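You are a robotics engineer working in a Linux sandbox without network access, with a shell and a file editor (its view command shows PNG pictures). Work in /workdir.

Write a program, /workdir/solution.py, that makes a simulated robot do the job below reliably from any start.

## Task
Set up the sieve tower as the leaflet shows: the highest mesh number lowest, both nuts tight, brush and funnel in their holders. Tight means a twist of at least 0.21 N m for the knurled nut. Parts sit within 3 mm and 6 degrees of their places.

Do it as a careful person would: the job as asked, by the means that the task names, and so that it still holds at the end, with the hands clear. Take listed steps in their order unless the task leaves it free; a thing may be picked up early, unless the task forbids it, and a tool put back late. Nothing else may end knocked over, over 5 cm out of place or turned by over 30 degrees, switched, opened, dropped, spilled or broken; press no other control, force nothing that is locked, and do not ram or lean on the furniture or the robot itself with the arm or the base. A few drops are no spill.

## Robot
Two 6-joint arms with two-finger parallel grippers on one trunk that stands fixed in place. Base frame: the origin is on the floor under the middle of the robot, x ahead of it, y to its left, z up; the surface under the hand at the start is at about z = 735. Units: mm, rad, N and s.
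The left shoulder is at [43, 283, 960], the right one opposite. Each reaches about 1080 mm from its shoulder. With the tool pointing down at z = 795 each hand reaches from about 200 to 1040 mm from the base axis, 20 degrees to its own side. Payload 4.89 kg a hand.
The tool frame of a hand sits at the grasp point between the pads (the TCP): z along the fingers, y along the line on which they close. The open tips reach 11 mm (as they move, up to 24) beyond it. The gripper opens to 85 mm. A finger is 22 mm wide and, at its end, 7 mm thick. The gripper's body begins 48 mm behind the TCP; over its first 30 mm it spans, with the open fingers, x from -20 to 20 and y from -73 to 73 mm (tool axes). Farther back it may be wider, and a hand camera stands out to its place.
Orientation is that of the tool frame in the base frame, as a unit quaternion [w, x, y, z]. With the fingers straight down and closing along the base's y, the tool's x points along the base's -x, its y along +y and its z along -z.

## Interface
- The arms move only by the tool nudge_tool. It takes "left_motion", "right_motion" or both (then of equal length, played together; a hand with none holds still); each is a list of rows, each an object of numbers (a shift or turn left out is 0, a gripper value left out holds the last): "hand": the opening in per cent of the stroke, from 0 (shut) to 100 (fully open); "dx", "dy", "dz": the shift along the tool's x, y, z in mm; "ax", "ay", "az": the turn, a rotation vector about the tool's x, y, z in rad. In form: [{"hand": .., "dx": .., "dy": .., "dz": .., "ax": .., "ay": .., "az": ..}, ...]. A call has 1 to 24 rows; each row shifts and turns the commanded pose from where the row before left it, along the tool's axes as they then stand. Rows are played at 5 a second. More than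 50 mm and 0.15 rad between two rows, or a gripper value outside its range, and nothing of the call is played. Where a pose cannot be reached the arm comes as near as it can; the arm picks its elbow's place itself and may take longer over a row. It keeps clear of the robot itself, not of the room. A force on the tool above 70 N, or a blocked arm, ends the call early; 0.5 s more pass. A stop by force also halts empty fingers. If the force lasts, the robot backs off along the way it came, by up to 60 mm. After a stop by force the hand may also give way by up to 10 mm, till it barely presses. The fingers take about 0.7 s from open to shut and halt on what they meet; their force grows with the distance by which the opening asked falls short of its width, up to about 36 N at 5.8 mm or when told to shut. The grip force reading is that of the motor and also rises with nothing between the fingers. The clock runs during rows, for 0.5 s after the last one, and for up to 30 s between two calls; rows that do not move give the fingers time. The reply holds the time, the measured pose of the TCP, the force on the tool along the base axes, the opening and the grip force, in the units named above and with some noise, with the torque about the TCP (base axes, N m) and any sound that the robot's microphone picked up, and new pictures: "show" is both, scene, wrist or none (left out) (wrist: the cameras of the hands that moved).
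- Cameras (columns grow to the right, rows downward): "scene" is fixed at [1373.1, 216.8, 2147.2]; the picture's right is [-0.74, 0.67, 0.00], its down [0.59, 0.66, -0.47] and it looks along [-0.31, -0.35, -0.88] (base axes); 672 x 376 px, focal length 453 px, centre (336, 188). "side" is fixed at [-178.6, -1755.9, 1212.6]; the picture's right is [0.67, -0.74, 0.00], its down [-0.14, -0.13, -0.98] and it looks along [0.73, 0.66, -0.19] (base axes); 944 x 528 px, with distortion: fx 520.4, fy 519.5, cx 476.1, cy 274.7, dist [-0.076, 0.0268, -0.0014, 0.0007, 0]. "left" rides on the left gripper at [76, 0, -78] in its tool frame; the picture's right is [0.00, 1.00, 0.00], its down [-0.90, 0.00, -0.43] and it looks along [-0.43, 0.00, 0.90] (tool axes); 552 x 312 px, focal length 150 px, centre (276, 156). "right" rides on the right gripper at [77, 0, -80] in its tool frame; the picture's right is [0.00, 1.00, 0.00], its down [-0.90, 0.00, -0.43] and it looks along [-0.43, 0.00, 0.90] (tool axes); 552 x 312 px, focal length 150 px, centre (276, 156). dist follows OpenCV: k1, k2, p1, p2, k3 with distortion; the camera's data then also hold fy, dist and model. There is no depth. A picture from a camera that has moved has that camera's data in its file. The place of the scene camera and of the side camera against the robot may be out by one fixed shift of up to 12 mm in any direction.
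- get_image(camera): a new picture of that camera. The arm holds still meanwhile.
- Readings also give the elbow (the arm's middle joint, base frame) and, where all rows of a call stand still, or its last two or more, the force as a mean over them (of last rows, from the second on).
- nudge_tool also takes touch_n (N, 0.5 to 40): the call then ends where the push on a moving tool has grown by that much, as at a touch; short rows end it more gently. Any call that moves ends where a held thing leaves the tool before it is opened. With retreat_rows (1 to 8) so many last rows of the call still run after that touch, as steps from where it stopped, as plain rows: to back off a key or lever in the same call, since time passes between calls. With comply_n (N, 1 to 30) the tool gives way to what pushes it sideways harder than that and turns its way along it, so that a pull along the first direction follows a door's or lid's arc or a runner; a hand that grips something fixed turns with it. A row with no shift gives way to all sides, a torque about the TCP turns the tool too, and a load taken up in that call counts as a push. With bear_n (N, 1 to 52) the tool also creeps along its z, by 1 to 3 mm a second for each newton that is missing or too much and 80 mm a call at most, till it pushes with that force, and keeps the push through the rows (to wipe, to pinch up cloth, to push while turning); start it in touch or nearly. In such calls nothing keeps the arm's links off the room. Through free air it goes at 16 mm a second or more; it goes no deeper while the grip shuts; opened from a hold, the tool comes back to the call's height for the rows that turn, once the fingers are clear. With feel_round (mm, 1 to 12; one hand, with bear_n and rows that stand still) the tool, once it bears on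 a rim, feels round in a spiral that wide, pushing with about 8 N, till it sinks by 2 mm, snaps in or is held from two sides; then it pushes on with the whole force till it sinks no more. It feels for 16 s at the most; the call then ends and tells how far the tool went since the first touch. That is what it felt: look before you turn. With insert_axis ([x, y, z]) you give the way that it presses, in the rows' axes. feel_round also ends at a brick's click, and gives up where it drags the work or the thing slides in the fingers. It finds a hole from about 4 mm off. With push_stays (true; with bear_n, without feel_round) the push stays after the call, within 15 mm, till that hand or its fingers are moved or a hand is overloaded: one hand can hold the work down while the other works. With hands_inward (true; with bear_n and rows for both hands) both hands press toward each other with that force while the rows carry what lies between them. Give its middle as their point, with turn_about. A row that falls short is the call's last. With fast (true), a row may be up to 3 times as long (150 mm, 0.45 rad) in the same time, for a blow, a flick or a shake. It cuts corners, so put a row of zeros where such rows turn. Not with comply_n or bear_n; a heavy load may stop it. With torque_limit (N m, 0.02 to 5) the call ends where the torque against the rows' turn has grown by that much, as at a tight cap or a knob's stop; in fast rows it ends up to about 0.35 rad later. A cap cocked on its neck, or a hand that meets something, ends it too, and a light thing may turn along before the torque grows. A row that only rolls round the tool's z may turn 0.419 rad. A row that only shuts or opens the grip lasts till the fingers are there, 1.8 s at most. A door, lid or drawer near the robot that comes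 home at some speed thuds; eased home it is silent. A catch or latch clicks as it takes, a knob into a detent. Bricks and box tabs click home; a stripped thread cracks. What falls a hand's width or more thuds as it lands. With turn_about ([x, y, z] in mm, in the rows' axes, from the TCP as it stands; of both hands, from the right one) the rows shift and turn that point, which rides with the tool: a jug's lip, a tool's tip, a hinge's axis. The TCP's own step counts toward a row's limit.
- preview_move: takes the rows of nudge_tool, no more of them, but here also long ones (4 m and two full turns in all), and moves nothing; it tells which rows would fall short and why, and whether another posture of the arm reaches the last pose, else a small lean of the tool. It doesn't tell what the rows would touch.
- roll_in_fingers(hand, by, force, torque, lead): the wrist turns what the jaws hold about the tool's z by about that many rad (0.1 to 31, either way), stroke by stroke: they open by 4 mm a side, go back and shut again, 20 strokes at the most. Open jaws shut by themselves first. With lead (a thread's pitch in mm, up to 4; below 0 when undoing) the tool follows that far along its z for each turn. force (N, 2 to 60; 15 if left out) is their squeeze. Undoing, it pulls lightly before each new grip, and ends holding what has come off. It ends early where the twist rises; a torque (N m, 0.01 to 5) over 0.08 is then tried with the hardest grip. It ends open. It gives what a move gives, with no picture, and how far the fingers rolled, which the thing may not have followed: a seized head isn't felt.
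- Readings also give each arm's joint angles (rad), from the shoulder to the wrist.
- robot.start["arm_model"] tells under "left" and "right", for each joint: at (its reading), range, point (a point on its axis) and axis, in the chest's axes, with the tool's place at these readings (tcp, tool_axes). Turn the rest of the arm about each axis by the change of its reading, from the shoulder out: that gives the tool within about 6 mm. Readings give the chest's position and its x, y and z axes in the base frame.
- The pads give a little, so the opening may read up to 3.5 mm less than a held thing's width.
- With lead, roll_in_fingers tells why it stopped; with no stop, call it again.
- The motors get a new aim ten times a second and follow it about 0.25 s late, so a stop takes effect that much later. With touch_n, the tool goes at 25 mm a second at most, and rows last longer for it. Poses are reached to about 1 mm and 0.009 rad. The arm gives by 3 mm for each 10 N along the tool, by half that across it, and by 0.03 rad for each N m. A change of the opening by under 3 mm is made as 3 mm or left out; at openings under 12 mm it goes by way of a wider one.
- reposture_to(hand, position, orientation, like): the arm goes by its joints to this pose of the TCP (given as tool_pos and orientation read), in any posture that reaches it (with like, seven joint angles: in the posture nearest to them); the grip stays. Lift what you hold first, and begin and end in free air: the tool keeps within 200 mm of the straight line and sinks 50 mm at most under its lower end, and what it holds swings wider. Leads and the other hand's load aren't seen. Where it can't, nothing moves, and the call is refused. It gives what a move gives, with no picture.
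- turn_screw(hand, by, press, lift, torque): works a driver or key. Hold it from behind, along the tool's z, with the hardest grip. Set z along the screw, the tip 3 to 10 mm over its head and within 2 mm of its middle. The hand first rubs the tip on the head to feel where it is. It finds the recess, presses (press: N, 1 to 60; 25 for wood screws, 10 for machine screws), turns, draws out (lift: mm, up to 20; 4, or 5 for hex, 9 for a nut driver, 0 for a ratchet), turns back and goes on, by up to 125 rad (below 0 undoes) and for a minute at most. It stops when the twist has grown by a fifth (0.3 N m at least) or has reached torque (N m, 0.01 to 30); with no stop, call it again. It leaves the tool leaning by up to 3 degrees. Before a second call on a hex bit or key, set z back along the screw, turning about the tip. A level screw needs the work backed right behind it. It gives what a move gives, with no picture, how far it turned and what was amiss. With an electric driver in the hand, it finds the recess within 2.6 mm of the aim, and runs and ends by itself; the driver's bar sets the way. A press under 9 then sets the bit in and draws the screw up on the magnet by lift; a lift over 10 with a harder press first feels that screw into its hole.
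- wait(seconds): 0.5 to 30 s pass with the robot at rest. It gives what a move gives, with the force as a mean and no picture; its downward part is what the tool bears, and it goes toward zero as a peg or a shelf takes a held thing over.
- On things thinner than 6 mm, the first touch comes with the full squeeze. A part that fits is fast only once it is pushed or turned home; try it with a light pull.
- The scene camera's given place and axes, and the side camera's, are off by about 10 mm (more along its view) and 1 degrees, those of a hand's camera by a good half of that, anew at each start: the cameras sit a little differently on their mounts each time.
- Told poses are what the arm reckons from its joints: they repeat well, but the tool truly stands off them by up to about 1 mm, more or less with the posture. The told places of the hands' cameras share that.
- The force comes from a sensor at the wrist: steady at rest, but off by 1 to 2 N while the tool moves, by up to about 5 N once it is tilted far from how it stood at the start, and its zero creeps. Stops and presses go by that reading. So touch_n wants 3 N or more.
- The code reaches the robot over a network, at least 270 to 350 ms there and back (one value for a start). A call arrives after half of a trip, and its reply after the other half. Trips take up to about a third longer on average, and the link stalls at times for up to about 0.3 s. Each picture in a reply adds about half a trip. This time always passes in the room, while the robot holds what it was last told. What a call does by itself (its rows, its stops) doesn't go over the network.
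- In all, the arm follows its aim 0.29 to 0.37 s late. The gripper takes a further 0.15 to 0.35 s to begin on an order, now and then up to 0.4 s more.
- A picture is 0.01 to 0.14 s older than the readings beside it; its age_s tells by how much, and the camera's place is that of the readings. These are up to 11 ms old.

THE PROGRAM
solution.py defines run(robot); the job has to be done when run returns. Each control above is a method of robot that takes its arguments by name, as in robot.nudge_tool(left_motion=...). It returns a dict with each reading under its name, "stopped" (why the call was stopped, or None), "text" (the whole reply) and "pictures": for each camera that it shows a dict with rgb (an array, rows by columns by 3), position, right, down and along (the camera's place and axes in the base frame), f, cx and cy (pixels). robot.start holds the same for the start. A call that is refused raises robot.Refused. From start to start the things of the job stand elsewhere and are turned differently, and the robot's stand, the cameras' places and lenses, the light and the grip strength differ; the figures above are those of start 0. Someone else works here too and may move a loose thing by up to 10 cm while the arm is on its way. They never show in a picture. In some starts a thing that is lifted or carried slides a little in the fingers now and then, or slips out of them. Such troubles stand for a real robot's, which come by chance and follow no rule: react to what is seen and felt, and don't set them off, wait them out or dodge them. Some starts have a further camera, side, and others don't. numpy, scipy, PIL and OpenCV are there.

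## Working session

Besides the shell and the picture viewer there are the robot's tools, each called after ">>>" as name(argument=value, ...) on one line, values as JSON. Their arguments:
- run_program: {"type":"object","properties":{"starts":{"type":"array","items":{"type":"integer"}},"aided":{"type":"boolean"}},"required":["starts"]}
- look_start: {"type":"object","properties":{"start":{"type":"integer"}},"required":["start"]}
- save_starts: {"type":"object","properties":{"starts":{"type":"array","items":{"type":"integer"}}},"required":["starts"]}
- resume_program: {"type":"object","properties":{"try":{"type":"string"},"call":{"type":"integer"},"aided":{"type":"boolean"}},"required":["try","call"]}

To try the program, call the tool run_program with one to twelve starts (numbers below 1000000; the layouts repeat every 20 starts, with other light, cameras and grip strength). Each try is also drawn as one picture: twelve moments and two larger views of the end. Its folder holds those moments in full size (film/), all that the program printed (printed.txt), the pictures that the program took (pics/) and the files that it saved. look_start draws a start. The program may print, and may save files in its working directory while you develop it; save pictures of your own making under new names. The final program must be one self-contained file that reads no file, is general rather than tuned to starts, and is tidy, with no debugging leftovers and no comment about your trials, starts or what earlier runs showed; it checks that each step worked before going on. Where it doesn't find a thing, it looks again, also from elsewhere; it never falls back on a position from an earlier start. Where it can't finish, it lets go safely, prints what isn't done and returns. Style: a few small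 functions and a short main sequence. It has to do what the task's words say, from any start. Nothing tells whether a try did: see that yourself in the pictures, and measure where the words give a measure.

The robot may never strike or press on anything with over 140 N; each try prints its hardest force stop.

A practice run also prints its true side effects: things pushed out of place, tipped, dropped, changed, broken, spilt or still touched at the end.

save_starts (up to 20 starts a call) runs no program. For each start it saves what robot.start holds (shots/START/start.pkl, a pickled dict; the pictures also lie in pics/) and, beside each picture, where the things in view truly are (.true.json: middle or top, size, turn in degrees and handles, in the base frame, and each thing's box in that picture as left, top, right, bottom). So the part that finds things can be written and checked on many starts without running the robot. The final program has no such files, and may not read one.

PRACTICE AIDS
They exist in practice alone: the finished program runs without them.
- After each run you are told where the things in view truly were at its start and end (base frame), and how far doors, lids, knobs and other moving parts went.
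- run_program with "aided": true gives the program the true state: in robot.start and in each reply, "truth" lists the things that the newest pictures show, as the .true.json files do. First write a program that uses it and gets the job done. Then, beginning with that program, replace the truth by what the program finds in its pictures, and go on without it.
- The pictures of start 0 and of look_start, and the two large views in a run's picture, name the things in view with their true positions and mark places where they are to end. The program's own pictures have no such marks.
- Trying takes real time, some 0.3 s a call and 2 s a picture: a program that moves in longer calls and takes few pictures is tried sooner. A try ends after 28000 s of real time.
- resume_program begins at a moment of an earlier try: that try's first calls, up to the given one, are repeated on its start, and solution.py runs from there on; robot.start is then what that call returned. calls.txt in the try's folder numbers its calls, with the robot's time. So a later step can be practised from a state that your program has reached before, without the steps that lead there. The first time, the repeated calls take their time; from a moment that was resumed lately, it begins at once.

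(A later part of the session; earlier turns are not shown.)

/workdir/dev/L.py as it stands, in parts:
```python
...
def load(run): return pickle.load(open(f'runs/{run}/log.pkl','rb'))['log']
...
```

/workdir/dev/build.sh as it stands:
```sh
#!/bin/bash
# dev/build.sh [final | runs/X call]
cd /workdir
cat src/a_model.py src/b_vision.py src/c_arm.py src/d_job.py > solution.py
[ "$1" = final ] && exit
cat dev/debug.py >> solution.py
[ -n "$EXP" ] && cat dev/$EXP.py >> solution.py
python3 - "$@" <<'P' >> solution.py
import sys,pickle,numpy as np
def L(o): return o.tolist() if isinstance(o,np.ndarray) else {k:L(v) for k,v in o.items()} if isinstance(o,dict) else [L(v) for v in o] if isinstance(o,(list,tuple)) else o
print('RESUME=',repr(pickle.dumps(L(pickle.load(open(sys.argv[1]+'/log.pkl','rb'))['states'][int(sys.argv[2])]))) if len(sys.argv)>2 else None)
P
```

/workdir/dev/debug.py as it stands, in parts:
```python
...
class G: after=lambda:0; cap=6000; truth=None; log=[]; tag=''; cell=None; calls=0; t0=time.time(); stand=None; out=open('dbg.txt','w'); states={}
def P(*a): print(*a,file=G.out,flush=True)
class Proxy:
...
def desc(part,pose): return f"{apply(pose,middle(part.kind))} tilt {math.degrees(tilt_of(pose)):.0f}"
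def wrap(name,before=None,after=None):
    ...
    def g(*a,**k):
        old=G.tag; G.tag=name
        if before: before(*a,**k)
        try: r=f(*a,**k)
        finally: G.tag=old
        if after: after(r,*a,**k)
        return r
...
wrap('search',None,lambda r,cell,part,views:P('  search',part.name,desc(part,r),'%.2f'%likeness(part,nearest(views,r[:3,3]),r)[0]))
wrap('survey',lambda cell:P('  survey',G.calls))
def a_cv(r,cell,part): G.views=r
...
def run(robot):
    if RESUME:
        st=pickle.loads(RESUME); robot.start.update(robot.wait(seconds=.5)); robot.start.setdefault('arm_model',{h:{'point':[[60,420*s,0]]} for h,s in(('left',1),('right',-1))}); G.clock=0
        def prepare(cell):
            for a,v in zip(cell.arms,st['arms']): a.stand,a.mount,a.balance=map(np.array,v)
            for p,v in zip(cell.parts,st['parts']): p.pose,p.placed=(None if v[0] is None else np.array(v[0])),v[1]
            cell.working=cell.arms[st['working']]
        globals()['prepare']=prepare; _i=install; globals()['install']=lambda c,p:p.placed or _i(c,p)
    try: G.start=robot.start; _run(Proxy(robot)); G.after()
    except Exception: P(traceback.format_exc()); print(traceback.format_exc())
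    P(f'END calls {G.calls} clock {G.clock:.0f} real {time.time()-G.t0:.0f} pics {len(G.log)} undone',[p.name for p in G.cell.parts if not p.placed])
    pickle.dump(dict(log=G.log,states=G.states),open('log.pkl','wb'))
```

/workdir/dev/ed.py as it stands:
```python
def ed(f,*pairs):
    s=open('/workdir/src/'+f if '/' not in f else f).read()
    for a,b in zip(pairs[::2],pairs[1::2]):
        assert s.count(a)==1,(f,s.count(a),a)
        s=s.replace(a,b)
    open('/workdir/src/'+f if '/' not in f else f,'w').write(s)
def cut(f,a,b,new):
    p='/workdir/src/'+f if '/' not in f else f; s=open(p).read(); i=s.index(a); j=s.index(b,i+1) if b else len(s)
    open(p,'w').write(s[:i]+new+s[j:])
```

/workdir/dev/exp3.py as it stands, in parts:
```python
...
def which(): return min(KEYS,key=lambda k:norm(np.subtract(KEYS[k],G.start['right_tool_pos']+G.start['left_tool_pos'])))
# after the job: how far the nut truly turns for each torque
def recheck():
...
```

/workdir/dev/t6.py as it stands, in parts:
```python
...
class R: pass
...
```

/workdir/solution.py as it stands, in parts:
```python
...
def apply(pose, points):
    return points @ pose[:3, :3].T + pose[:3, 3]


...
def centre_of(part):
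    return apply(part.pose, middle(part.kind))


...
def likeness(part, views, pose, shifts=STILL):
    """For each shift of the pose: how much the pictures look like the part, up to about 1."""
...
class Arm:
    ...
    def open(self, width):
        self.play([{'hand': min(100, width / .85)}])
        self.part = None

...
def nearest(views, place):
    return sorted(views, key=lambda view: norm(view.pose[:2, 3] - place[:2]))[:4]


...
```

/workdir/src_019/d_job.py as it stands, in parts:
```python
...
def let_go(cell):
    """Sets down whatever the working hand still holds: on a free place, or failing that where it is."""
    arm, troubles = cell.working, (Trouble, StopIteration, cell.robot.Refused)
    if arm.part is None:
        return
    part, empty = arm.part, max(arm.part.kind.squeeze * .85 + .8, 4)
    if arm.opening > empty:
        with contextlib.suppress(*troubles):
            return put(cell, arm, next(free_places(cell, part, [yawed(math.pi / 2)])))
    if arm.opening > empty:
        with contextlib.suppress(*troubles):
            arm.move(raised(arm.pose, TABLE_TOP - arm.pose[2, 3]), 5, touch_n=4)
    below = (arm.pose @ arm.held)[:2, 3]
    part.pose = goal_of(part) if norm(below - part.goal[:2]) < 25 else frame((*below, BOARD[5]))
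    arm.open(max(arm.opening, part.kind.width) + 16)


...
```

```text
truly, at the start (base frame, mm): catch pan middle [454.0, 208.0, 759.0], turned 85.0 degrees; purple sieve middle [476.0, 300.0, 757.0], turned -76.0 degrees; blue sieve middle [579.0, 321.0, 757.0], turned 6.0 degrees; teal sieve middle [361.0, 315.0, 757.0], turned 178.0 degrees; green sieve middle [516.0, 416.0, 757.0], turned 48.0 degrees; yellow sieve middle [386.0, 439.0, 757.0], turned -164.0 degrees; orange sieve middle [386.0, 52.0, 757.0], turned 136.0 degrees; red sieve middle [561.0, 203.0, 757.0], turned -133.0 degrees; sieve lid middle [347.0, -106.0, 758.0], turned -98.0 degrees; clamp bar middle [402.0, -323.0, 752.0], turned 165.0 degrees; rubber buffer middle [401.0, -218.0, 753.0], turned 88.0 degrees; rubber buffer middle [337.0, -188.0, 753.0], turned 105.0 degrees; sieve brush middle [530.0, -257.0, 795.0], turned -90.0 degrees; powder funnel middle [513.0, -107.0, 780.0], turned 150.0 degrees; knurled nut middle [449.0, -247.0, 753.0], turned -98.0 degrees; knurled nut middle [585.0, -237.0, 753.0], turned 64.0 degrees
truly, at the end (base frame, mm): catch pan middle [454.0, 208.0, 759.0], turned 85.0 degrees; purple sieve middle [476.0, 300.0, 757.0], turned -76.0 degrees; blue sieve middle [579.0, 321.0, 757.0], turned 6.0 degrees; teal sieve middle [361.0, 315.0, 757.0], turned 178.0 degrees; green sieve middle [516.0, 416.0, 757.0], turned 48.0 degrees; yellow sieve middle [386.0, 439.0, 757.0], turned -164.0 degrees; orange sieve middle [386.0, 52.0, 757.0], turned 136.0 degrees; red sieve middle [561.0, 203.0, 757.0], turned -133.0 degrees; sieve lid middle [347.0, -106.0, 758.0], turned -98.0 degrees; clamp bar middle [402.0, -323.0, 752.0], turned 165.0 degrees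; rubber buffer middle [401.0, -218.0, 753.0], turned 88.0 degrees; rubber buffer middle [337.0, -188.0, 753.0], turned 105.0 degrees; sieve brush middle [530.0, -257.0, 795.0], turned -90.0 degrees; powder funnel middle [513.0, -107.0, 780.0], turned 150.0 degrees; knurled nut middle [449.0, -247.0, 753.0], turned -98.0 degrees; knurled nut middle [585.0, -237.0, 753.0], turned 64.0 degrees
Traceback (most recent call last):
  File "solution.py", line 1239, in run
    try: G.start=robot.start; _run(Proxy(robot)); G.after()
                              ~~~~^^^^^^^^^^^^^^
  File "solution.py", line 1148, in run
    prepare(cell)
    ~~~~~~~^^^^^^
  File "solution.py", line 1142, in prepare
    survey(cell)
    ~~~~~~^^^^^^
  File "solution.py", line 1191, in g
    try: r=f(*a,**k)
           ~^^^^^^^^
  File "solution.py", line 811, in survey
    share_out(cell, views)
    ~~~~~~~~~^^^^^^^^^^^^^
  File "solution.py", line 796, in share_out
    claims = {part: search(cell, part, views) for part in loose}
                    ~~~~~~^^^^^^^^^^^^^^^^^^^
  File "solution.py", line 1193, in g
    if after: after(r,*a,**k)
              ~~~~~^^^^^^^^^^
  File "solution.py", line 1210, in <lambda>
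    wrap('search',None,lambda r,cell,part,views:P('  search',part.name,desc(part,r),'%.2f'%likeness(part,nearest(views,r[:3,3]),r)[0]))
                                                                       ~~~~^^^^^^^^
  File "solution.py", line 1185, in desc
    def desc(part,pose): return f"{apply(pose,middle(part.kind))} tilt {math.degrees(tilt_of(pose)):.0f}"
                                   ~~~~~^^^^^^^^^^^^^^^^^^^^^^^^
  File "solution.py", line 121, in apply
    return points @ pose[:3, :3].T + pose[:3, 3]
                    ~~~~^^^^^^^^
TypeError: tuple indices must be integers or slices, not tuple

start 46: the program ran to its end; ended at 184 s after 104 calls; force stops 0; side effects: none; picture: runs/019_start46/film.png
truly, at the start (base frame, mm): catch pan middle [478.0, 259.0, 759.0], turned -44.0 degrees; purple sieve middle [441.0, 355.0, 757.0], turned -88.0 degrees; blue sieve middle [564.0, 481.0, 757.0], turned 107.0 degrees; teal sieve middle [318.0, 350.0, 755.0], turned 107.0 degrees; green sieve middle [573.0, 388.0, 757.0], turned -59.0 degrees; yellow sieve middle [394.0, 440.0, 757.0], turned -86.0 degrees; orange sieve middle [380.0, 240.0, 757.0], turned -90.0 degrees; red sieve middle [399.0, 150.0, 757.0], turned -1.0 degrees; sieve lid middle [328.0, 20.0, 758.0], turned -127.0 degrees; clamp bar middle [460.0, -119.0, 752.0], turned 113.0 degrees; rubber buffer middle [576.0, -288.0, 753.0], turned -66.0 degrees; rubber buffer middle [481.0, -301.0, 753.0], turned -120.0 degrees; sieve brush middle [530.0, -207.0, 795.0], turned -90.0 degrees; powder funnel middle [603.0, -52.0, 780.0], turned -90.0 degrees; knurled nut middle [369.0, -199.0, 753.0], turned -81.0 degrees; knurled nut middle [384.0, -266.0, 753.0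], turned 71.0 degrees
truly, at the end (base frame, mm): catch pan middle [478.0, 259.0, 759.0], turned -44.0 degrees; purple sieve middle [441.0, 355.0, 757.0], turned -88.0 degrees; blue sieve middle [564.0, 481.0, 757.0], turned 107.0 degrees; teal sieve middle [318.0, 350.0, 755.0], turned 107.0 degrees; green sieve middle [573.0, 388.0, 757.0], turned -59.0 degrees; yellow sieve middle [394.0, 440.0, 757.0], turned -86.0 degrees; orange sieve middle [380.0, 240.0, 757.0], turned -90.0 degrees; red sieve middle [399.0, 150.0, 757.0], turned -1.0 degrees; sieve lid middle [328.0, 20.0, 758.0], turned -127.0 degrees; clamp bar middle [460.0, -119.0, 752.0], turned 113.0 degrees; rubber buffer middle [576.0, -288.0, 753.0], turned -66.0 degrees; rubber buffer middle [481.0, -301.0, 753.0], turned -120.0 degrees; sieve brush middle [530.0, -207.0, 795.0], turned -90.0 degrees; powder funnel middle [603.0, -52.0, 780.0], turned -90.0 degrees; knurled nut middle [369.0, -199.0, 753.0], turned -81.0 degrees; knurled nut middle [384.0, -266.0, 753.0], turned 71.0 degrees
Traceback (most recent call last):
  File "solution.py", line 1239, in run
    try: G.start=robot.start; _run(Proxy(robot)); G.after()
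                              ~~~~^^^^^^^^^^^^^^
  File "solution.py", line 1148, in run
    prepare(cell)
    ~~~~~~~^^^^^^
  File "solution.py", line 1142, in prepare
    survey(cell)
    ~~~~~~^^^^^^
  File "solution.py", line 1191, in g
    try: r=f(*a,**k)
           ~^^^^^^^^
  File "solution.py", line 811, in survey
    share_out(cell, views)
    ~~~~~~~~~^^^^^^^^^^^^^
  File "solution.py", line 796, in share_out
    claims = {part: search(cell, part, views) for part in loose}
                    ~~~~~~^^^^^^^^^^^^^^^^^^^
  File "solution.py", line 1193, in g
    if after: after(r,*a,**k)
              ~~~~~^^^^^^^^^^
  File "solution.py", line 1210, in <lambda>
    wrap('search',None,lambda r,cell,part,views:P('  search',part.name,desc(part,r),'%.2f'%likeness(part,nearest(views,r[:3,3]),r)[0]))
                                                                       ~~~~^^^^^^^^
  File "solution.py", line 1185, in desc
    def desc(part,pose): return f"{apply(pose,middle(part.kind))} tilt {math.degrees(tilt_of(pose)):.0f}"
                                   ~~~~~^^^^^^^^^^^^^^^^^^^^^^^^
  File "solution.py", line 121, in apply
    return points @ pose[:3, :3].T + pose[:3, 3]
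                    ~~~~^^^^^^^^
TypeError: tuple indices must be integers or slices, not tuple

start 48: the program ran to its end; ended at 177 s after 103 calls; force stops 0; side effects: none; picture: runs/019_start48/film.png
truly, at the start (base frame, mm): catch pan middle [443.0, 225.0, 759.0], turned 109.0 degrees; purple sieve middle [586.0, 433.0, 757.0], turned 37.0 degrees; blue sieve middle [710.0, 419.0, 757.0], turned -82.0 degrees; teal sieve middle [431.0, 399.0, 757.0], turned -39.0 degrees; green sieve middle [644.0, 525.0, 757.0], turned -87.0 degrees; yellow sieve middle [476.0, 554.0, 755.0], turned -134.0 degrees; orange sieve middle [697.0, 320.0, 757.0], turned 161.0 degrees; red sieve middle [470.0, 92.0, 757.0], turned 72.0 degrees; sieve lid middle [453.0, 1.0, 758.0], turned -4.0 degrees; clamp bar middle [568.0, -53.0, 752.0], turned 87.0 degrees; rubber buffer middle [568.0, -179.0, 753.0], turned -23.0 degrees; rubber buffer middle [504.0, -190.0, 753.0], turned -60.0 degrees; sieve brush middle [630.0, -157.0, 795.0], turned -90.0 degrees; powder funnel middle [703.0, -2.0, 780.0], turned -90.0 degrees; knurled nut middle [504.0, -106.0, 753.0], turned 48.0 degrees; knurled nut middle [645.0, -251.0, 753.0], turned -121.0 degrees
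truly, at the end (base frame, mm): catch pan middle [443.0, 225.0, 759.0], turned 109.0 degrees; purple sieve middle [586.0, 433.0, 757.0], turned 37.0 degrees; blue sieve middle [710.0, 419.0, 757.0], turned -82.0 degrees; teal sieve middle [431.0, 399.0, 757.0], turned -39.0 degrees; green sieve middle [644.0, 525.0, 757.0], turned -87.0 degrees; yellow sieve middle [476.0, 554.0, 755.0], turned -134.0 degrees; orange sieve middle [697.0, 320.0, 757.0], turned 161.0 degrees; red sieve middle [470.0, 92.0, 757.0], turned 72.0 degrees; sieve lid middle [453.0, 1.0, 758.0], turned -4.0 degrees; clamp bar middle [568.0, -53.0, 752.0], turned 87.0 degrees; rubber buffer middle [568.0, -179.0, 753.0], turned -23.0 degrees; rubber buffer middle [504.0, -190.0, 753.0], turned -60.0 degrees; sieve brush middle [630.0, -157.0, 795.0], turned -90.0 degrees; powder funnel middle [703.0, -2.0, 780.0], turned -90.0 degrees; knurled nut middle [504.0, -106.0, 753.0], turned 48.0 degrees; knurled nut middle [645.0, -251.0, 753.0], turned -121.0 degrees
Traceback (most recent call last):
  File "solution.py", line 1239, in run
    try: G.start=robot.start; _run(Proxy(robot)); G.after()
                              ~~~~^^^^^^^^^^^^^^
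  File "solution.py", line 1148, in run
    prepare(cell)
    ~~~~~~~^^^^^^
  File "solution.py", line 1142, in prepare
    survey(cell)
    ~~~~~~^^^^^^
  File "solution.py", line 1191, in g
    try: r=f(*a,**k)
           ~^^^^^^^^
  File "solution.py", line 811, in survey
    share_out(cell, views)
    ~~~~~~~~~^^^^^^^^^^^^^
  File "solution.py", line 796, in share_out
    claims = {part: search(cell, part, views) for part in loose}
                    ~~~~~~^^^^^^^^^^^^^^^^^^^
  File "solution.py", line 1193, in g
    if after: after(r,*a,**k)
              ~~~~~^^^^^^^^^^
  File "solution.py", line 1210, in <lambda>
    wrap('search',None,lambda r,cell,part,views:P('  search',part.name,desc(part,r),'%.2f'%likeness(part,nearest(views,r[:3,3]),r)[0]))
                                                                       ~~~~^^^^^^^^
  File "solution.py", line 1185, in desc
    def desc(part,pose): return f"{apply(pose,middle(part.kind))} tilt {math.degrees(tilt_of(pose)):.0f}"
                                   ~~~~~^^^^^^^^^^^^^^^^^^^^^^^^
  File "solution.py", line 121, in apply
    return points @ pose[:3, :3].T + pose[:3, 3]
                    ~~~~^^^^^^^^
TypeError: tuple indices must be integers or slices, not tuple

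start 52: the program ran to its end; ended at 184 s after 104 calls; force stops 0; side effects: none; picture: runs/019_start52/film.png
truly, at the start (base frame, mm): catch pan middle [588.0, 170.0, 759.0], turned -54.0 degrees; purple sieve middle [630.0, 305.0, 757.0], turned 0.0 degrees; blue sieve middle [802.0, 356.0, 757.0], turned 8.0 degrees; teal sieve middle [518.0, 299.0, 755.0], turned 68.0 degrees; green sieve middle [707.0, 396.0, 757.0], turned -55.0 degrees; yellow sieve middle [537.0, 406.0, 757.0], turned -50.0 degrees; orange sieve middle [772.0, 208.0, 757.0], turned -85.0 degrees; red sieve middle [601.0, 37.0, 757.0], turned -90.0 degrees; sieve lid middle [580.0, -112.0, 758.0], turned -90.0 degrees; clamp bar middle [571.0, -310.0, 752.0], turned -152.0 degrees; rubber buffer middle [594.0, -199.0, 753.0], turned -146.0 degrees; rubber buffer middle [785.0, -336.0, 753.0], turned 3.0 degrees; sieve brush middle [730.0, -257.0, 795.0], turned -90.0 degrees; powder funnel middle [803.0, -102.0, 780.0], turned -90.0 degrees; knurled nut middle [639.0, -131.0, 753.0], turned 103.0 degrees; knurled nut middle [719.0, -314.0, 753.0], turned 30.0 degrees
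truly, at the end (base frame, mm): catch pan middle [588.0, 170.0, 759.0], turned -54.0 degrees; purple sieve middle [630.0, 305.0, 757.0], turned 0.0 degrees; blue sieve middle [802.0, 356.0, 757.0], turned 8.0 degrees; teal sieve middle [518.0, 299.0, 755.0], turned 68.0 degrees; green sieve middle [707.0, 396.0, 757.0], turned -55.0 degrees; yellow sieve middle [537.0, 406.0, 757.0], turned -50.0 degrees; orange sieve middle [772.0, 208.0, 757.0], turned -85.0 degrees; red sieve middle [601.0, 37.0, 757.0], turned -90.0 degrees; sieve lid middle [580.0, -112.0, 758.0], turned -90.0 degrees; clamp bar middle [571.0, -310.0, 752.0], turned -152.0 degrees; rubber buffer middle [594.0, -199.0, 753.0], turned -146.0 degrees; rubber buffer middle [785.0, -336.0, 753.0], turned 3.0 degrees; sieve brush middle [730.0, -257.0, 795.0], turned -90.0 degrees; powder funnel middle [803.0, -102.0, 780.0], turned -90.0 degrees; knurled nut middle [639.0, -131.0, 753.0], turned 103.0 degrees; knurled nut middle [719.0, -314.0, 753.0], turned 30.0 degrees
Traceback (most recent call last):
  File "solution.py", line 1239, in run
    try: G.start=robot.start; _run(Proxy(robot)); G.after()
                              ~~~~^^^^^^^^^^^^^^
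  File "solution.py", line 1148, in run
    prepare(cell)
    ~~~~~~~^^^^^^
  File "solution.py", line 1142, in prepare
    survey(cell)
    ~~~~~~^^^^^^
  File "solution.py", line 1191, in g
    try: r=f(*a,**k)
           ~^^^^^^^^
  File "solution.py", line 811, in survey
    share_out(cell, views)
    ~~~~~~~~~^^^^^^^^^^^^^
  File "solution.py", line 796, in share_out
    claims = {part: search(cell, part, views) for part in loose}
                    ~~~~~~^^^^^^^^^^^^^^^^^^^
  File "solution.py", line 1193, in g
    if after: after(r,*a,**k)
              ~~~~~^^^^^^^^^^
  File "solution.py", line 1210, in <lambda>
    wrap('search',None,lambda r,cell,part,views:P('  search',part.name,desc(part,r),'%.2f'%likeness(part,nearest(views,r[:3,3]),r)[0]))
                                                                       ~~~~^^^^^^^^
  File "solution.py", line 1185, in desc
    def desc(part,pose): return f"{apply(pose,middle(part.kind))} tilt {math.degrees(tilt_of(pose)):.0f}"
                                   ~~~~~^^^^^^^^^^^^^^^^^^^^^^^^
  File "solution.py", line 121, in apply
    return points @ pose[:3, :3].T + pose[:3, 3]
                    ~~~~^^^^^^^^
TypeError: tuple indices must be integers or slices, not tuple

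start 59: the program ran to its end; ended at 176 s after 103 calls; force stops 0; side effects: none; picture: runs/019_start59/film.png
truly, at the start (base frame, mm): catch pan middle [455.0, 3.0, 759.0], turned 50.0 degrees; purple sieve middle [615.0, 292.0, 757.0], turned 178.0 degrees; blue sieve middle [734.0, 356.0, 757.0], turned 169.0 degrees; teal sieve middle [480.0, 300.0, 757.0], turned -85.0 degrees; green sieve middle [583.0, 417.0, 757.0], turned -165.0 degrees; yellow sieve middle [442.0, 394.0, 757.0], turned 25.0 degrees; orange sieve middle [672.0, 208.0, 757.0], turned -85.0 degrees; red sieve middle [514.0, 206.0, 757.0], turned -51.0 degrees; sieve lid middle [433.0, 112.0, 758.0], turned 165.0 degrees; clamp bar middle [560.0, -339.0, 752.0], turned 168.0 degrees; rubber buffer middle [614.0, -220.0, 753.0], turned -9.0 degrees; rubber buffer middle [455.0, -145.0, 753.0], turned 58.0 degrees; sieve brush middle [630.0, -257.0, 795.0], turned -90.0 degrees; powder funnel middle [703.0, -102.0, 780.0], turned -90.0 degrees; knurled nut middle [692.0, -281.0, 753.0], turned 68.0 degrees; knurled nut middle [635.0, -152.0, 753.0], turned -27.0 degrees
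truly, at the end (base frame, mm): catch pan middle [455.0, 3.0, 759.0], turned 50.0 degrees; purple sieve middle [615.0, 292.0, 757.0], turned 178.0 degrees; blue sieve middle [734.0, 356.0, 757.0], turned 169.0 degrees; teal sieve middle [480.0, 300.0, 757.0], turned -85.0 degrees; green sieve middle [583.0, 417.0, 757.0], turned -165.0 degrees; yellow sieve middle [442.0, 394.0, 757.0], turned 25.0 degrees; orange sieve middle [672.0, 208.0, 757.0], turned -85.0 degrees; red sieve middle [514.0, 206.0, 757.0], turned -51.0 degrees; sieve lid middle [433.0, 112.0, 758.0], turned 165.0 degrees; clamp bar middle [560.0, -339.0, 752.0], turned 168.0 degrees; rubber buffer middle [614.0, -220.0, 753.0], turned -9.0 degrees; rubber buffer middle [455.0, -145.0, 753.0], turned 58.0 degrees; sieve brush middle [630.0, -257.0, 795.0], turned -90.0 degrees; powder funnel middle [703.0, -102.0, 780.0], turned -90.0 degrees; knurled nut middle [692.0, -281.0, 753.0], turned 68.0 degrees; knurled nut middle [635.0, -152.0, 753.0], turned -27.0 degrees
Traceback (most recent call last):
  File "solution.py", line 1239, in run
    try: G.start=robot.start; _run(Proxy(robot)); G.after()
                              ~~~~^^^^^^^^^^^^^^
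  File "solution.py", line 1148, in run
    prepare(cell)
    ~~~~~~~^^^^^^
  File "solution.py", line 1142, in prepare
    survey(cell)
    ~~~~~~^^^^^^
  File "solution.py", line 1191, in g
    try: r=f(*a,**k)
           ~^^^^^^^^
  File "solution.py", line 811, in survey
    share_out(cell, views)
    ~~~~~~~~~^^^^^^^^^^^^^
  File "solution.py", line 796, in share_out
    claims = {part: search(cell, part, views) for part in loose}
                    ~~~~~~^^^^^^^^^^^^^^^^^^^
  File "solution.py", line 1193, in g
    if after: after(r,*a,**k)
              ~~~~~^^^^^^^^^^
  File "solution.py", line 1210, in <lambda>
    wrap('search',None,lambda r,cell,part,views:P('  search',part.name,desc(part,r),'%.2f'%likeness(part,nearest(views,r[:3,3]),r)[0]))
                                                                       ~~~~^^^^^^^^
  File "solution.py", line 1185, in desc
    def desc(part,pose): return f"{apply(pose,middle(part.kind))} tilt {math.degrees(tilt_of(pose)):.0f}"
                                   ~~~~~^^^^^^^^^^^^^^^^^^^^^^^^
  File "solution.py", line 121, in apply
    return points @ pose[:3, :3].T + pose[:3, 3]
                    ~~~~^^^^^^^^
TypeError: tuple indices must be integers or slices, not tuple

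start 58: the program ran to its end; ended at 177 s after 103 calls; force stops 0; side effects: none; picture: runs/019_start58/film.png
truly, at the start (base frame, mm): catch pan middle [447.0, 18.0, 759.0], turned -174.0 degrees; purple sieve middle [527.0, 412.0, 757.0], turned 91.0 degrees; blue sieve middle [698.0, 502.0, 757.0], turned 143.0 degrees; teal sieve middle [437.0, 413.0, 757.0], turned -117.0 degrees; green sieve middle [701.0, 400.0, 757.0], turned -113.0 degrees; yellow sieve middle [456.0, 520.0, 757.0], turned -127.0 degrees; orange sieve middle [672.0, 308.0, 757.0], turned -85.0 degrees; red sieve middle [446.0, 276.0, 757.0], turned -104.0 degrees; sieve lid middle [416.0, 123.0, 756.0], turned -118.0 degrees; clamp bar middle [560.0, -102.0, 752.0], turned -86.0 degrees; rubber buffer middle [459.0, -189.0, 753.0], turned 149.0 degrees; rubber buffer middle [710.0, -78.0, 753.0], turned 175.0 degrees; sieve brush middle [630.0, -157.0, 795.0], turned -90.0 degrees; powder funnel middle [703.0, -2.0, 780.0], turned -90.0 degrees; knurled nut middle [607.0, -72.0, 753.0], turned -9.0 degrees; knurled nut middle [666.0, -227.0, 753.0], turned 35.0 degrees
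truly, at the end (base frame, mm): catch pan middle [447.0, 18.0, 759.0], turned -174.0 degrees; purple sieve middle [527.0, 412.0, 757.0], turned 91.0 degrees; blue sieve middle [698.0, 502.0, 757.0], turned 143.0 degrees; teal sieve middle [437.0, 413.0, 757.0], turned -117.0 degrees; green sieve middle [701.0, 400.0, 757.0], turned -113.0 degrees; yellow sieve middle [456.0, 520.0, 757.0], turned -127.0 degrees; orange sieve middle [672.0, 308.0, 757.0], turned -85.0 degrees; red sieve middle [446.0, 276.0, 757.0], turned -104.0 degrees; sieve lid middle [416.0, 123.0, 756.0], turned -118.0 degrees; clamp bar middle [560.0, -102.0, 752.0], turned -86.0 degrees; rubber buffer middle [459.0, -189.0, 753.0], turned 149.0 degrees; rubber buffer middle [710.0, -78.0, 753.0], turned 175.0 degrees; sieve brush middle [630.0, -157.0, 795.0], turned -90.0 degrees; powder funnel middle [703.0, -2.0, 780.0], turned -90.0 degrees; knurled nut middle [607.0, -72.0, 753.0], turned -9.0 degrees; knurled nut middle [666.0, -227.0, 753.0], turned 35.0 degrees
Traceback (most recent call last):
  File "solution.py", line 1239, in run
    try: G.start=robot.start; _run(Proxy(robot)); G.after()
                              ~~~~^^^^^^^^^^^^^^
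  File "solution.py", line 1148, in run
    prepare(cell)
    ~~~~~~~^^^^^^
  File "solution.py", line 1142, in prepare
    survey(cell)
    ~~~~~~^^^^^^
  File "solution.py", line 1191, in g
    try: r=f(*a,**k)
           ~^^^^^^^^
  File "solution.py", line 811, in survey
    share_out(cell, views)
    ~~~~~~~~~^^^^^^^^^^^^^
  File "solution.py", line 796, in share_out
    claims = {part: search(cell, part, views) for part in loose}
                    ~~~~~~^^^^^^^^^^^^^^^^^^^
  File "solution.py", line 1193, in g
    if after: after(r,*a,**k)
              ~~~~~^^^^^^^^^^
  File "solution.py", line 1210, in <lambda>
    wrap('search',None,lambda r,cell,part,views:P('  search',part.name,desc(part,r),'%.2f'%likeness(part,nearest(views,r[:3,3]),r)[0]))
                                                                       ~~~~^^^^^^^^
  File "solution.py", line 1185, in desc
    def desc(part,pose): return f"{apply(pose,middle(part.kind))} tilt {math.degrees(tilt_of(pose)):.0f}"
                                   ~~~~~^^^^^^^^^^^^^^^^^^^^^^^^
  File "solution.py", line 121, in apply
    return points @ pose[:3, :3].T + pose[:3, 3]
                    ~~~~^^^^^^^^
TypeError: tuple indices must be integers or slices, not tuple

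start 47: the program ran to its end; ended at 186 s after 104 calls; force stops 0; side effects: none; picture: runs/019_start47/film.png
truly, at the start (base frame, mm): catch pan middle [296.0, 266.0, 759.0], turned 47.0 degrees; purple sieve middle [426.0, 350.0, 757.0], turned -76.0 degrees; blue sieve middle [327.0, 493.0, 757.0], turned -12.0 degrees; teal sieve middle [520.0, 451.0, 757.0], turned 99.0 degrees; green sieve middle [426.0, 442.0, 757.0], turned -76.0 degrees; yellow sieve middle [301.0, 378.0, 757.0], turned -131.0 degrees; orange sieve middle [522.0, 258.0, 757.0], turned -85.0 degrees; red sieve middle [426.0, 258.0, 757.0], turned -76.0 degrees; sieve lid middle [282.0, 149.0, 758.0], turned -51.0 degrees; clamp bar middle [454.0, -91.0, 752.0], turned 24.0 degrees; rubber buffer middle [419.0, -286.0, 753.0], turned -64.0 degrees; rubber buffer middle [467.0, -248.0, 753.0], turned -54.0 degrees; sieve brush middle [480.0, -207.0, 795.0], turned -90.0 degrees; powder funnel middle [281.0, 60.0, 780.0], turned 123.0 degrees; knurled nut middle [323.0, -271.0, 753.0], turned 24.0 degrees; knurled nut middle [260.0, -208.0, 748.0], turned 96.0 degrees
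truly, at the end (base frame, mm): catch pan middle [296.0, 266.0, 759.0], turned 47.0 degrees; purple sieve middle [426.0, 350.0, 757.0], turned -76.0 degrees; blue sieve middle [327.0, 493.0, 757.0], turned -12.0 degrees; teal sieve middle [520.0, 451.0, 757.0], turned 99.0 degrees; green sieve middle [426.0, 442.0, 757.0], turned -76.0 degrees; yellow sieve middle [301.0, 378.0, 757.0], turned -131.0 degrees; orange sieve middle [522.0, 258.0, 757.0], turned -85.0 degrees; red sieve middle [426.0, 258.0, 757.0], turned -76.0 degrees; sieve lid middle [282.0, 149.0, 758.0], turned -51.0 degrees; clamp bar middle [454.0, -91.0, 752.0], turned 24.0 degrees; rubber buffer middle [419.0, -286.0, 753.0], turned -64.0 degrees; rubber buffer middle [467.0, -248.0, 753.0], turned -54.0 degrees; sieve brush middle [480.0, -207.0, 795.0], turned -90.0 degrees; powder funnel middle [281.0, 60.0, 780.0], turned 123.0 degrees; knurled nut middle [323.0, -271.0, 753.0], turned 24.0 degrees; knurled nut middle [260.0, -208.0, 748.0], turned 96.0 degrees
Traceback (most recent call last):
  File "solution.py", line 1239, in run
    try: G.start=robot.start; _run(Proxy(robot)); G.after()
                              ~~~~^^^^^^^^^^^^^^
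  File "solution.py", line 1148, in run
    prepare(cell)
    ~~~~~~~^^^^^^
  File "solution.py", line 1142, in prepare
    survey(cell)
    ~~~~~~^^^^^^
  File "solution.py", line 1191, in g
    try: r=f(*a,**k)
           ~^^^^^^^^
  File "solution.py", line 811, in survey
    share_out(cell, views)
    ~~~~~~~~~^^^^^^^^^^^^^
  File "solution.py", line 796, in share_out
    claims = {part: search(cell, part, views) for part in loose}
                    ~~~~~~^^^^^^^^^^^^^^^^^^^
  File "solution.py", line 1193, in g
    if after: after(r,*a,**k)
              ~~~~~^^^^^^^^^^
  File "solution.py", line 1210, in <lambda>
    wrap('search',None,lambda r,cell,part,views:P('  search',part.name,desc(part,r),'%.2f'%likeness(part,nearest(views,r[:3,3]),r)[0]))
                                                                       ~~~~^^^^^^^^
  File "solution.py", line 1185, in desc
    def desc(part,pose): return f"{apply(pose,middle(part.kind))} tilt {math.degrees(tilt_of(pose)):.0f}"
                                   ~~~~~^^^^^^^^^^^^^^^^^^^^^^^^
  File "solution.py", line 121, in apply
    return points @ pose[:3, :3].T + pose[:3, 3]
                    ~~~~^^^^^^^^
TypeError: tuple indices must be integers or slices, not tuple

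start 53: the program ran to its end; ended at 176 s after 103 calls; force stops 0; side effects: none; picture: runs/019_start53/film.png
truly, at the start (base frame, mm): catch pan middle [377.0, 237.0, 759.0], turned -94.0 degrees; purple sieve middle [617.0, 446.0, 757.0], turned 153.0 degrees; blue sieve middle [508.0, 339.0, 757.0], turned -89.0 degrees; teal sieve middle [355.0, 333.0, 757.0], turned 75.0 degrees; green sieve middle [520.0, 481.0, 757.0], turned 31.0 degrees; yellow sieve middle [377.0, 505.0, 755.0], turned -170.0 degrees; orange sieve middle [600.0, 253.0, 757.0], turned 134.0 degrees; red sieve middle [453.0, 264.0, 757.0], turned -177.0 degrees; sieve lid middle [472.0, -55.0, 758.0], turned 167.0 degrees; clamp bar middle [581.0, -195.0, 752.0], turned 89.0 degrees; rubber buffer middle [485.0, -224.0, 753.0], turned 168.0 degrees; rubber buffer middle [313.0, -147.0, 745.0], turned -89.0 degrees; sieve brush middle [530.0, -207.0, 795.0], turned -90.0 degrees; powder funnel middle [603.0, -52.0, 780.0], turned -90.0 degrees; knurled nut middle [454.0, -297.0, 753.0], turned -118.0 degrees; knurled nut middle [328.0, -272.0, 753.0], turned 140.0 degrees
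truly, at the end (base frame, mm): catch pan middle [377.0, 237.0, 759.0], turned -94.0 degrees; purple sieve middle [617.0, 446.0, 757.0], turned 153.0 degrees; blue sieve middle [508.0, 339.0, 757.0], turned -89.0 degrees; teal sieve middle [355.0, 333.0, 757.0], turned 75.0 degrees; green sieve middle [520.0, 481.0, 757.0], turned 31.0 degrees; yellow sieve middle [377.0, 505.0, 755.0], turned -170.0 degrees; orange sieve middle [600.0, 253.0, 757.0], turned 134.0 degrees; red sieve middle [453.0, 264.0, 757.0], turned -177.0 degrees; sieve lid middle [472.0, -55.0, 758.0], turned 167.0 degrees; clamp bar middle [581.0, -195.0, 752.0], turned 89.0 degrees; rubber buffer middle [485.0, -224.0, 753.0], turned 168.0 degrees; rubber buffer middle [313.0, -147.0, 745.0], turned -89.0 degrees; sieve brush middle [530.0, -207.0, 795.0], turned -90.0 degrees; powder funnel middle [603.0, -52.0, 780.0], turned -90.0 degrees; knurled nut middle [454.0, -297.0, 753.0], turned -118.0 degrees; knurled nut middle [328.0, -272.0, 753.0], turned 140.0 degrees
Traceback (most recent call last):
  File "solution.py", line 1239, in run
    try: G.start=robot.start; _run(Proxy(robot)); G.after()
                              ~~~~^^^^^^^^^^^^^^
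  File "solution.py", line 1148, in run
    prepare(cell)
    ~~~~~~~^^^^^^
  File "solution.py", line 1142, in prepare
    survey(cell)
    ~~~~~~^^^^^^
  File "solution.py", line 1191, in g
    try: r=f(*a,**k)
           ~^^^^^^^^
  File "solution.py", line 811, in survey
    share_out(cell, views)
    ~~~~~~~~~^^^^^^^^^^^^^
  File "solution.py", line 796, in share_out
    claims = {part: search(cell, part, views) for part in loose}
                    ~~~~~~^^^^^^^^^^^^^^^^^^^
  File "solution.py", line 1193, in g
    if after: after(r,*a,**k)
              ~~~~~^^^^^^^^^^
  File "solution.py", line 1210, in <lambda>
    wrap('search',None,lambda r,cell,part,views:P('  search',part.name,desc(part,r),'%.2f'%likeness(part,nearest(views,r[:3,3]),r)[0]))
                                                                       ~~~~^^^^^^^^
  File "solution.py", line 1185, in desc
    def desc(part,pose): return f"{apply(pose,middle(part.kind))} tilt {math.degrees(tilt_of(pose)):.0f}"
                                   ~~~~~^^^^^^^^^^^^^^^^^^^^^^^^
  File "solution.py", line 121, in apply
    return points @ pose[:3, :3].T + pose[:3, 3]
                    ~~~~^^^^^^^^
TypeError: tuple indices must be integers or slices, not tuple

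start 57: the program ran to its end; ended at 188 s after 103 calls; force stops 0; side effects: none; picture: runs/019_start57/film.png
truly, at the start (base frame, mm): catch pan middle [394.0, -22.0, 759.0], turned 1.0 degrees; purple sieve middle [465.0, 274.0, 757.0], turned -34.0 degrees; blue sieve middle [619.0, 337.0, 757.0], turned -70.0 degrees; teal sieve middle [380.0, 300.0, 757.0], turned -85.0 degrees; green sieve middle [451.0, 392.0, 757.0], turned 1.0 degrees; yellow sieve middle [339.0, 435.0, 757.0], turned -127.0 degrees; orange sieve middle [572.0, 208.0, 757.0], turned -85.0 degrees; red sieve middle [403.0, 56.0, 757.0], turned -1.0 degrees; sieve lid middle [380.0, -112.0, 758.0], turned -90.0 degrees; clamp bar middle [475.0, -173.0, 752.0], turned 103.0 degrees; rubber buffer middle [382.0, -342.0, 753.0], turned 66.0 degrees; rubber buffer middle [312.0, -173.0, 745.0], turned 90.0 degrees; sieve brush middle [530.0, -257.0, 795.0], turned -90.0 degrees; powder funnel middle [603.0, -102.0, 780.0], turned -90.0 degrees; knurled nut middle [577.0, -251.0, 753.0], turned -168.0 degrees; knurled nut middle [420.0, -299.0, 753.0], turned -99.0 degrees
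truly, at the end (base frame, mm): catch pan middle [394.0, -22.0, 759.0], turned 1.0 degrees; purple sieve middle [465.0, 274.0, 757.0], turned -34.0 degrees; blue sieve middle [619.0, 337.0, 757.0], turned -70.0 degrees; teal sieve middle [380.0, 300.0, 757.0], turned -85.0 degrees; green sieve middle [451.0, 392.0, 757.0], turned 1.0 degrees; yellow sieve middle [339.0, 435.0, 757.0], turned -127.0 degrees; orange sieve middle [572.0, 208.0, 757.0], turned -85.0 degrees; red sieve middle [403.0, 56.0, 757.0], turned -1.0 degrees; sieve lid middle [380.0, -112.0, 758.0], turned -90.0 degrees; clamp bar middle [475.0, -173.0, 752.0], turned 103.0 degrees; rubber buffer middle [382.0, -342.0, 753.0], turned 66.0 degrees; rubber buffer middle [312.0, -173.0, 745.0], turned 90.0 degrees; sieve brush middle [530.0, -257.0, 795.0], turned -90.0 degrees; powder funnel middle [603.0, -102.0, 780.0], turned -90.0 degrees; knurled nut middle [577.0, -251.0, 753.0], turned -168.0 degrees; knurled nut middle [420.0, -299.0, 753.0], turned -99.0 degrees
Traceback (most recent call last):
  File "solution.py", line 1239, in run
    try: G.start=robot.start; _run(Proxy(robot)); G.after()
                              ~~~~^^^^^^^^^^^^^^
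  File "solution.py", line 1148, in run
    prepare(cell)
    ~~~~~~~^^^^^^
  File "solution.py", line 1142, in prepare
    survey(cell)
    ~~~~~~^^^^^^
  File "solution.py", line 1191, in g
    try: r=f(*a,**k)
           ~^^^^^^^^
  File "solution.py", line 811, in survey
    share_out(cell, views)
    ~~~~~~~~~^^^^^^^^^^^^^
  File "solution.py", line 796, in share_out
    claims = {part: search(cell, part, views) for part in loose}
                    ~~~~~~^^^^^^^^^^^^^^^^^^^
  File "solution.py", line 1193, in g
    if after: after(r,*a,**k)
              ~~~~~^^^^^^^^^^
  File "solution.py", line 1210, in <lambda>
    wrap('search',None,lambda r,cell,part,views:P('  search',part.name,desc(part,r),'%.2f'%likeness(part,nearest(views,r[:3,3]),r)[0]))
                                                                       ~~~~^^^^^^^^
  File "solution.py", line 1185, in desc
    def desc(part,pose): return f"{apply(pose,middle(part.kind))} tilt {math.degrees(tilt_of(pose)):.0f}"
                                   ~~~~~^^^^^^^^^^^^^^^^^^^^^^^^
  File "solution.py", line 121, in apply
    return points @ pose[:3, :3].T + pose[:3, 3]
                    ~~~~^^^^^^^^
TypeError: tuple indices must be integers or slices, not tuple
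```

```bash
cd /workdir && export OMP_NUM_THREADS=1 && python3 - <<'E'
import sys; sys.path.insert(0,'dev')
from ed import *
cut('dev/debug.py',"wrap('search'","wrap('survey'","""def a_share(r,cell,views):
    for p in cell.parts:
        if not p.placed and (not getattr(G,'part','') or p.name==G.part): P('  search',p.name,desc(p,p.pose),'%.2f'%likeness(p,nearest(views,centre_of(p)),p.pose)[0])
wrap('share_out',None,a_share)
""")
ed('dev/debug.py',"print(traceback.format_exc())","print(traceback.format_exc()[-150:])")
cut('dev/exp3.py',"\nKEYS=","# after the job","""
KEYS={0:(591,222),2:(307,121),4:(399,215),5:(454,208),6:(478,259),8:(443,225),12:(588,170),19:(455,3),18:(447,18),7:(296,266),13:(377,237),17:(394,-22)}
def which():
    T=[t for l in G.log[:27] for t in (l['truth']['things'] if isinstance(l['truth'],dict) else l['truth']) if t['name']=='catch pan']
    return min(KEYS,key=lambda k:norm(np.subtract(KEYS[k],T[0]['centre'][:2])))
""")
E
cat > dev/smoke.py <<'E'
# runs solution.py against a kinematic stand-in that shows a log's pictures in order (only to catch programming errors)
import sys,pickle,os,numpy as np,cv2
from scipy.spatial.transform import Rotation as R
run,last=sys.argv[1],int(sys.argv[2]); L=pickle.load(open(f'/workdir/runs/{run}/log.pkl','rb'))['log']
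class Robot:
    class Refused(Exception): pass
    def __init__(s):
        s.start=pickle.load(open(f"/workdir/shots/{int(run.split('start')[1])%20}/start.pkl",'rb')); s.r=dict(s.start,stopped=None,text=''); s.n=0
    def nudge_tool(s,**k):
        for h in ('left','right'):
            for row in k.get(h+'_motion',[]):
                q=R.from_quat(np.roll(s.r[h+'_orientation'],-1)); g=lambda *a:[row.get(x,0) for x in a]
                s.r[h+'_tool_pos']=list(s.r[h+'_tool_pos']+q.apply(g('dx','dy','dz'))); s.r[h+'_orientation']=list(np.roll((q*R.from_rotvec(g('ax','ay','az'))).as_quat(),1))
                if 'hand' in row: s.r[h+'_gripper_width']=max(row['hand']*.85,58.5 if row['hand']==0 else 0)
        return dict(s.r)
    def roll_in_fingers(s,**k): return dict(s.r,text='rose to the torque')
    def get_image(s,camera):
        if s.n>last: raise KeyboardInterrupt
        l=L[s.n]; s.n+=1; return dict(s.r,truth=l['truth'],pictures={camera:dict(l['pic'],rgb=cv2.imdecode(l['pic']['rgb'],1))})
src=open('/workdir/solution.py').read(); os.makedirs('/tmp/smoke',exist_ok=True); os.chdir('/tmp/smoke'); import types; m=types.ModuleType('sol'); sys.modules['sol']=m; exec(src,m.__dict__)
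if len(sys.argv)>3: exec(sys.argv[3],m.__dict__)
try: m.run(Robot())
except KeyboardInterrupt: print('reached picture',last)
E
EXP=exp3 dev/build.sh && time python3 dev/smoke.py 018_start37 33 "DROPS[17]=['catch pan']"; tail -12 /tmp/smoke/dbg.txt | cut -c1-170
```

```text
catch pan: the held thing left the tool
reached picture 33
  search right nut [-106.  -347.5  753.5] tilt 0 0.86
  search left nut [  51.4 -299.3  753.5] tilt 0 0.70
  search funnel [  77.7 -150.8  780. ] tilt 0 0.55
  search brush [   3.9 -305.1  794.8] tilt 0 0.62
== catch pan call 104 clock 0 real 78
  located [27, 28] right [-132.   -70.2  759.5] tilt 0 like 0.79 ex 0.74 err [-0.2  0.2  0.4] truetilt 0 
  plan right to [  0.    0.  763.5] angles [-0.  -0.  44.3]
  picked 29 w 58.5 shift [-0.3  0.1 -0. ] err [-0.5  0.3  0.4] truetilt 0
  FORCED DROP [-110.3  -58.4  969.1]
  TROUBLE 129 sol.Trouble: the held thing left the tool [-110.3  -58.4  969.1] w 58.5
  MISS [30, 31] [-100.5  -45.6  771.4] tilt 24 like 0.03 err [-100.7  -46.1   -4.7] truetilt 0
  survey 140
real	1m21.356s
user	1m21.291s
sys	0m2.910s
```

```bash
cd /workdir && python3 - <<'E'
import sys; sys.path.insert(0,'dev')
from ed import *
ed('d_job.py',"""    part, empty = arm.part, max(arm.part.kind.squeeze * .85 + .8, 4)
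""","""    part, empty = arm.part, max(arm.part.kind.squeeze * .85 + .8, 4)
    arm.reply = cell.robot.wait(seconds=1)        # empty fingers need a moment to shut
""")
E
EXP=exp3 dev/build.sh && python3 -c "
import ast;ast.parse(open('solution.py').read())" && sed -i 's/    def roll_in_fingers/    def wait(s,**k): return dict(s.r)\n    def roll_in_fingers/' dev/smoke.py && rm -rf src_019 runs/019* && cp -r src src_020
```

```text
(no output)
```

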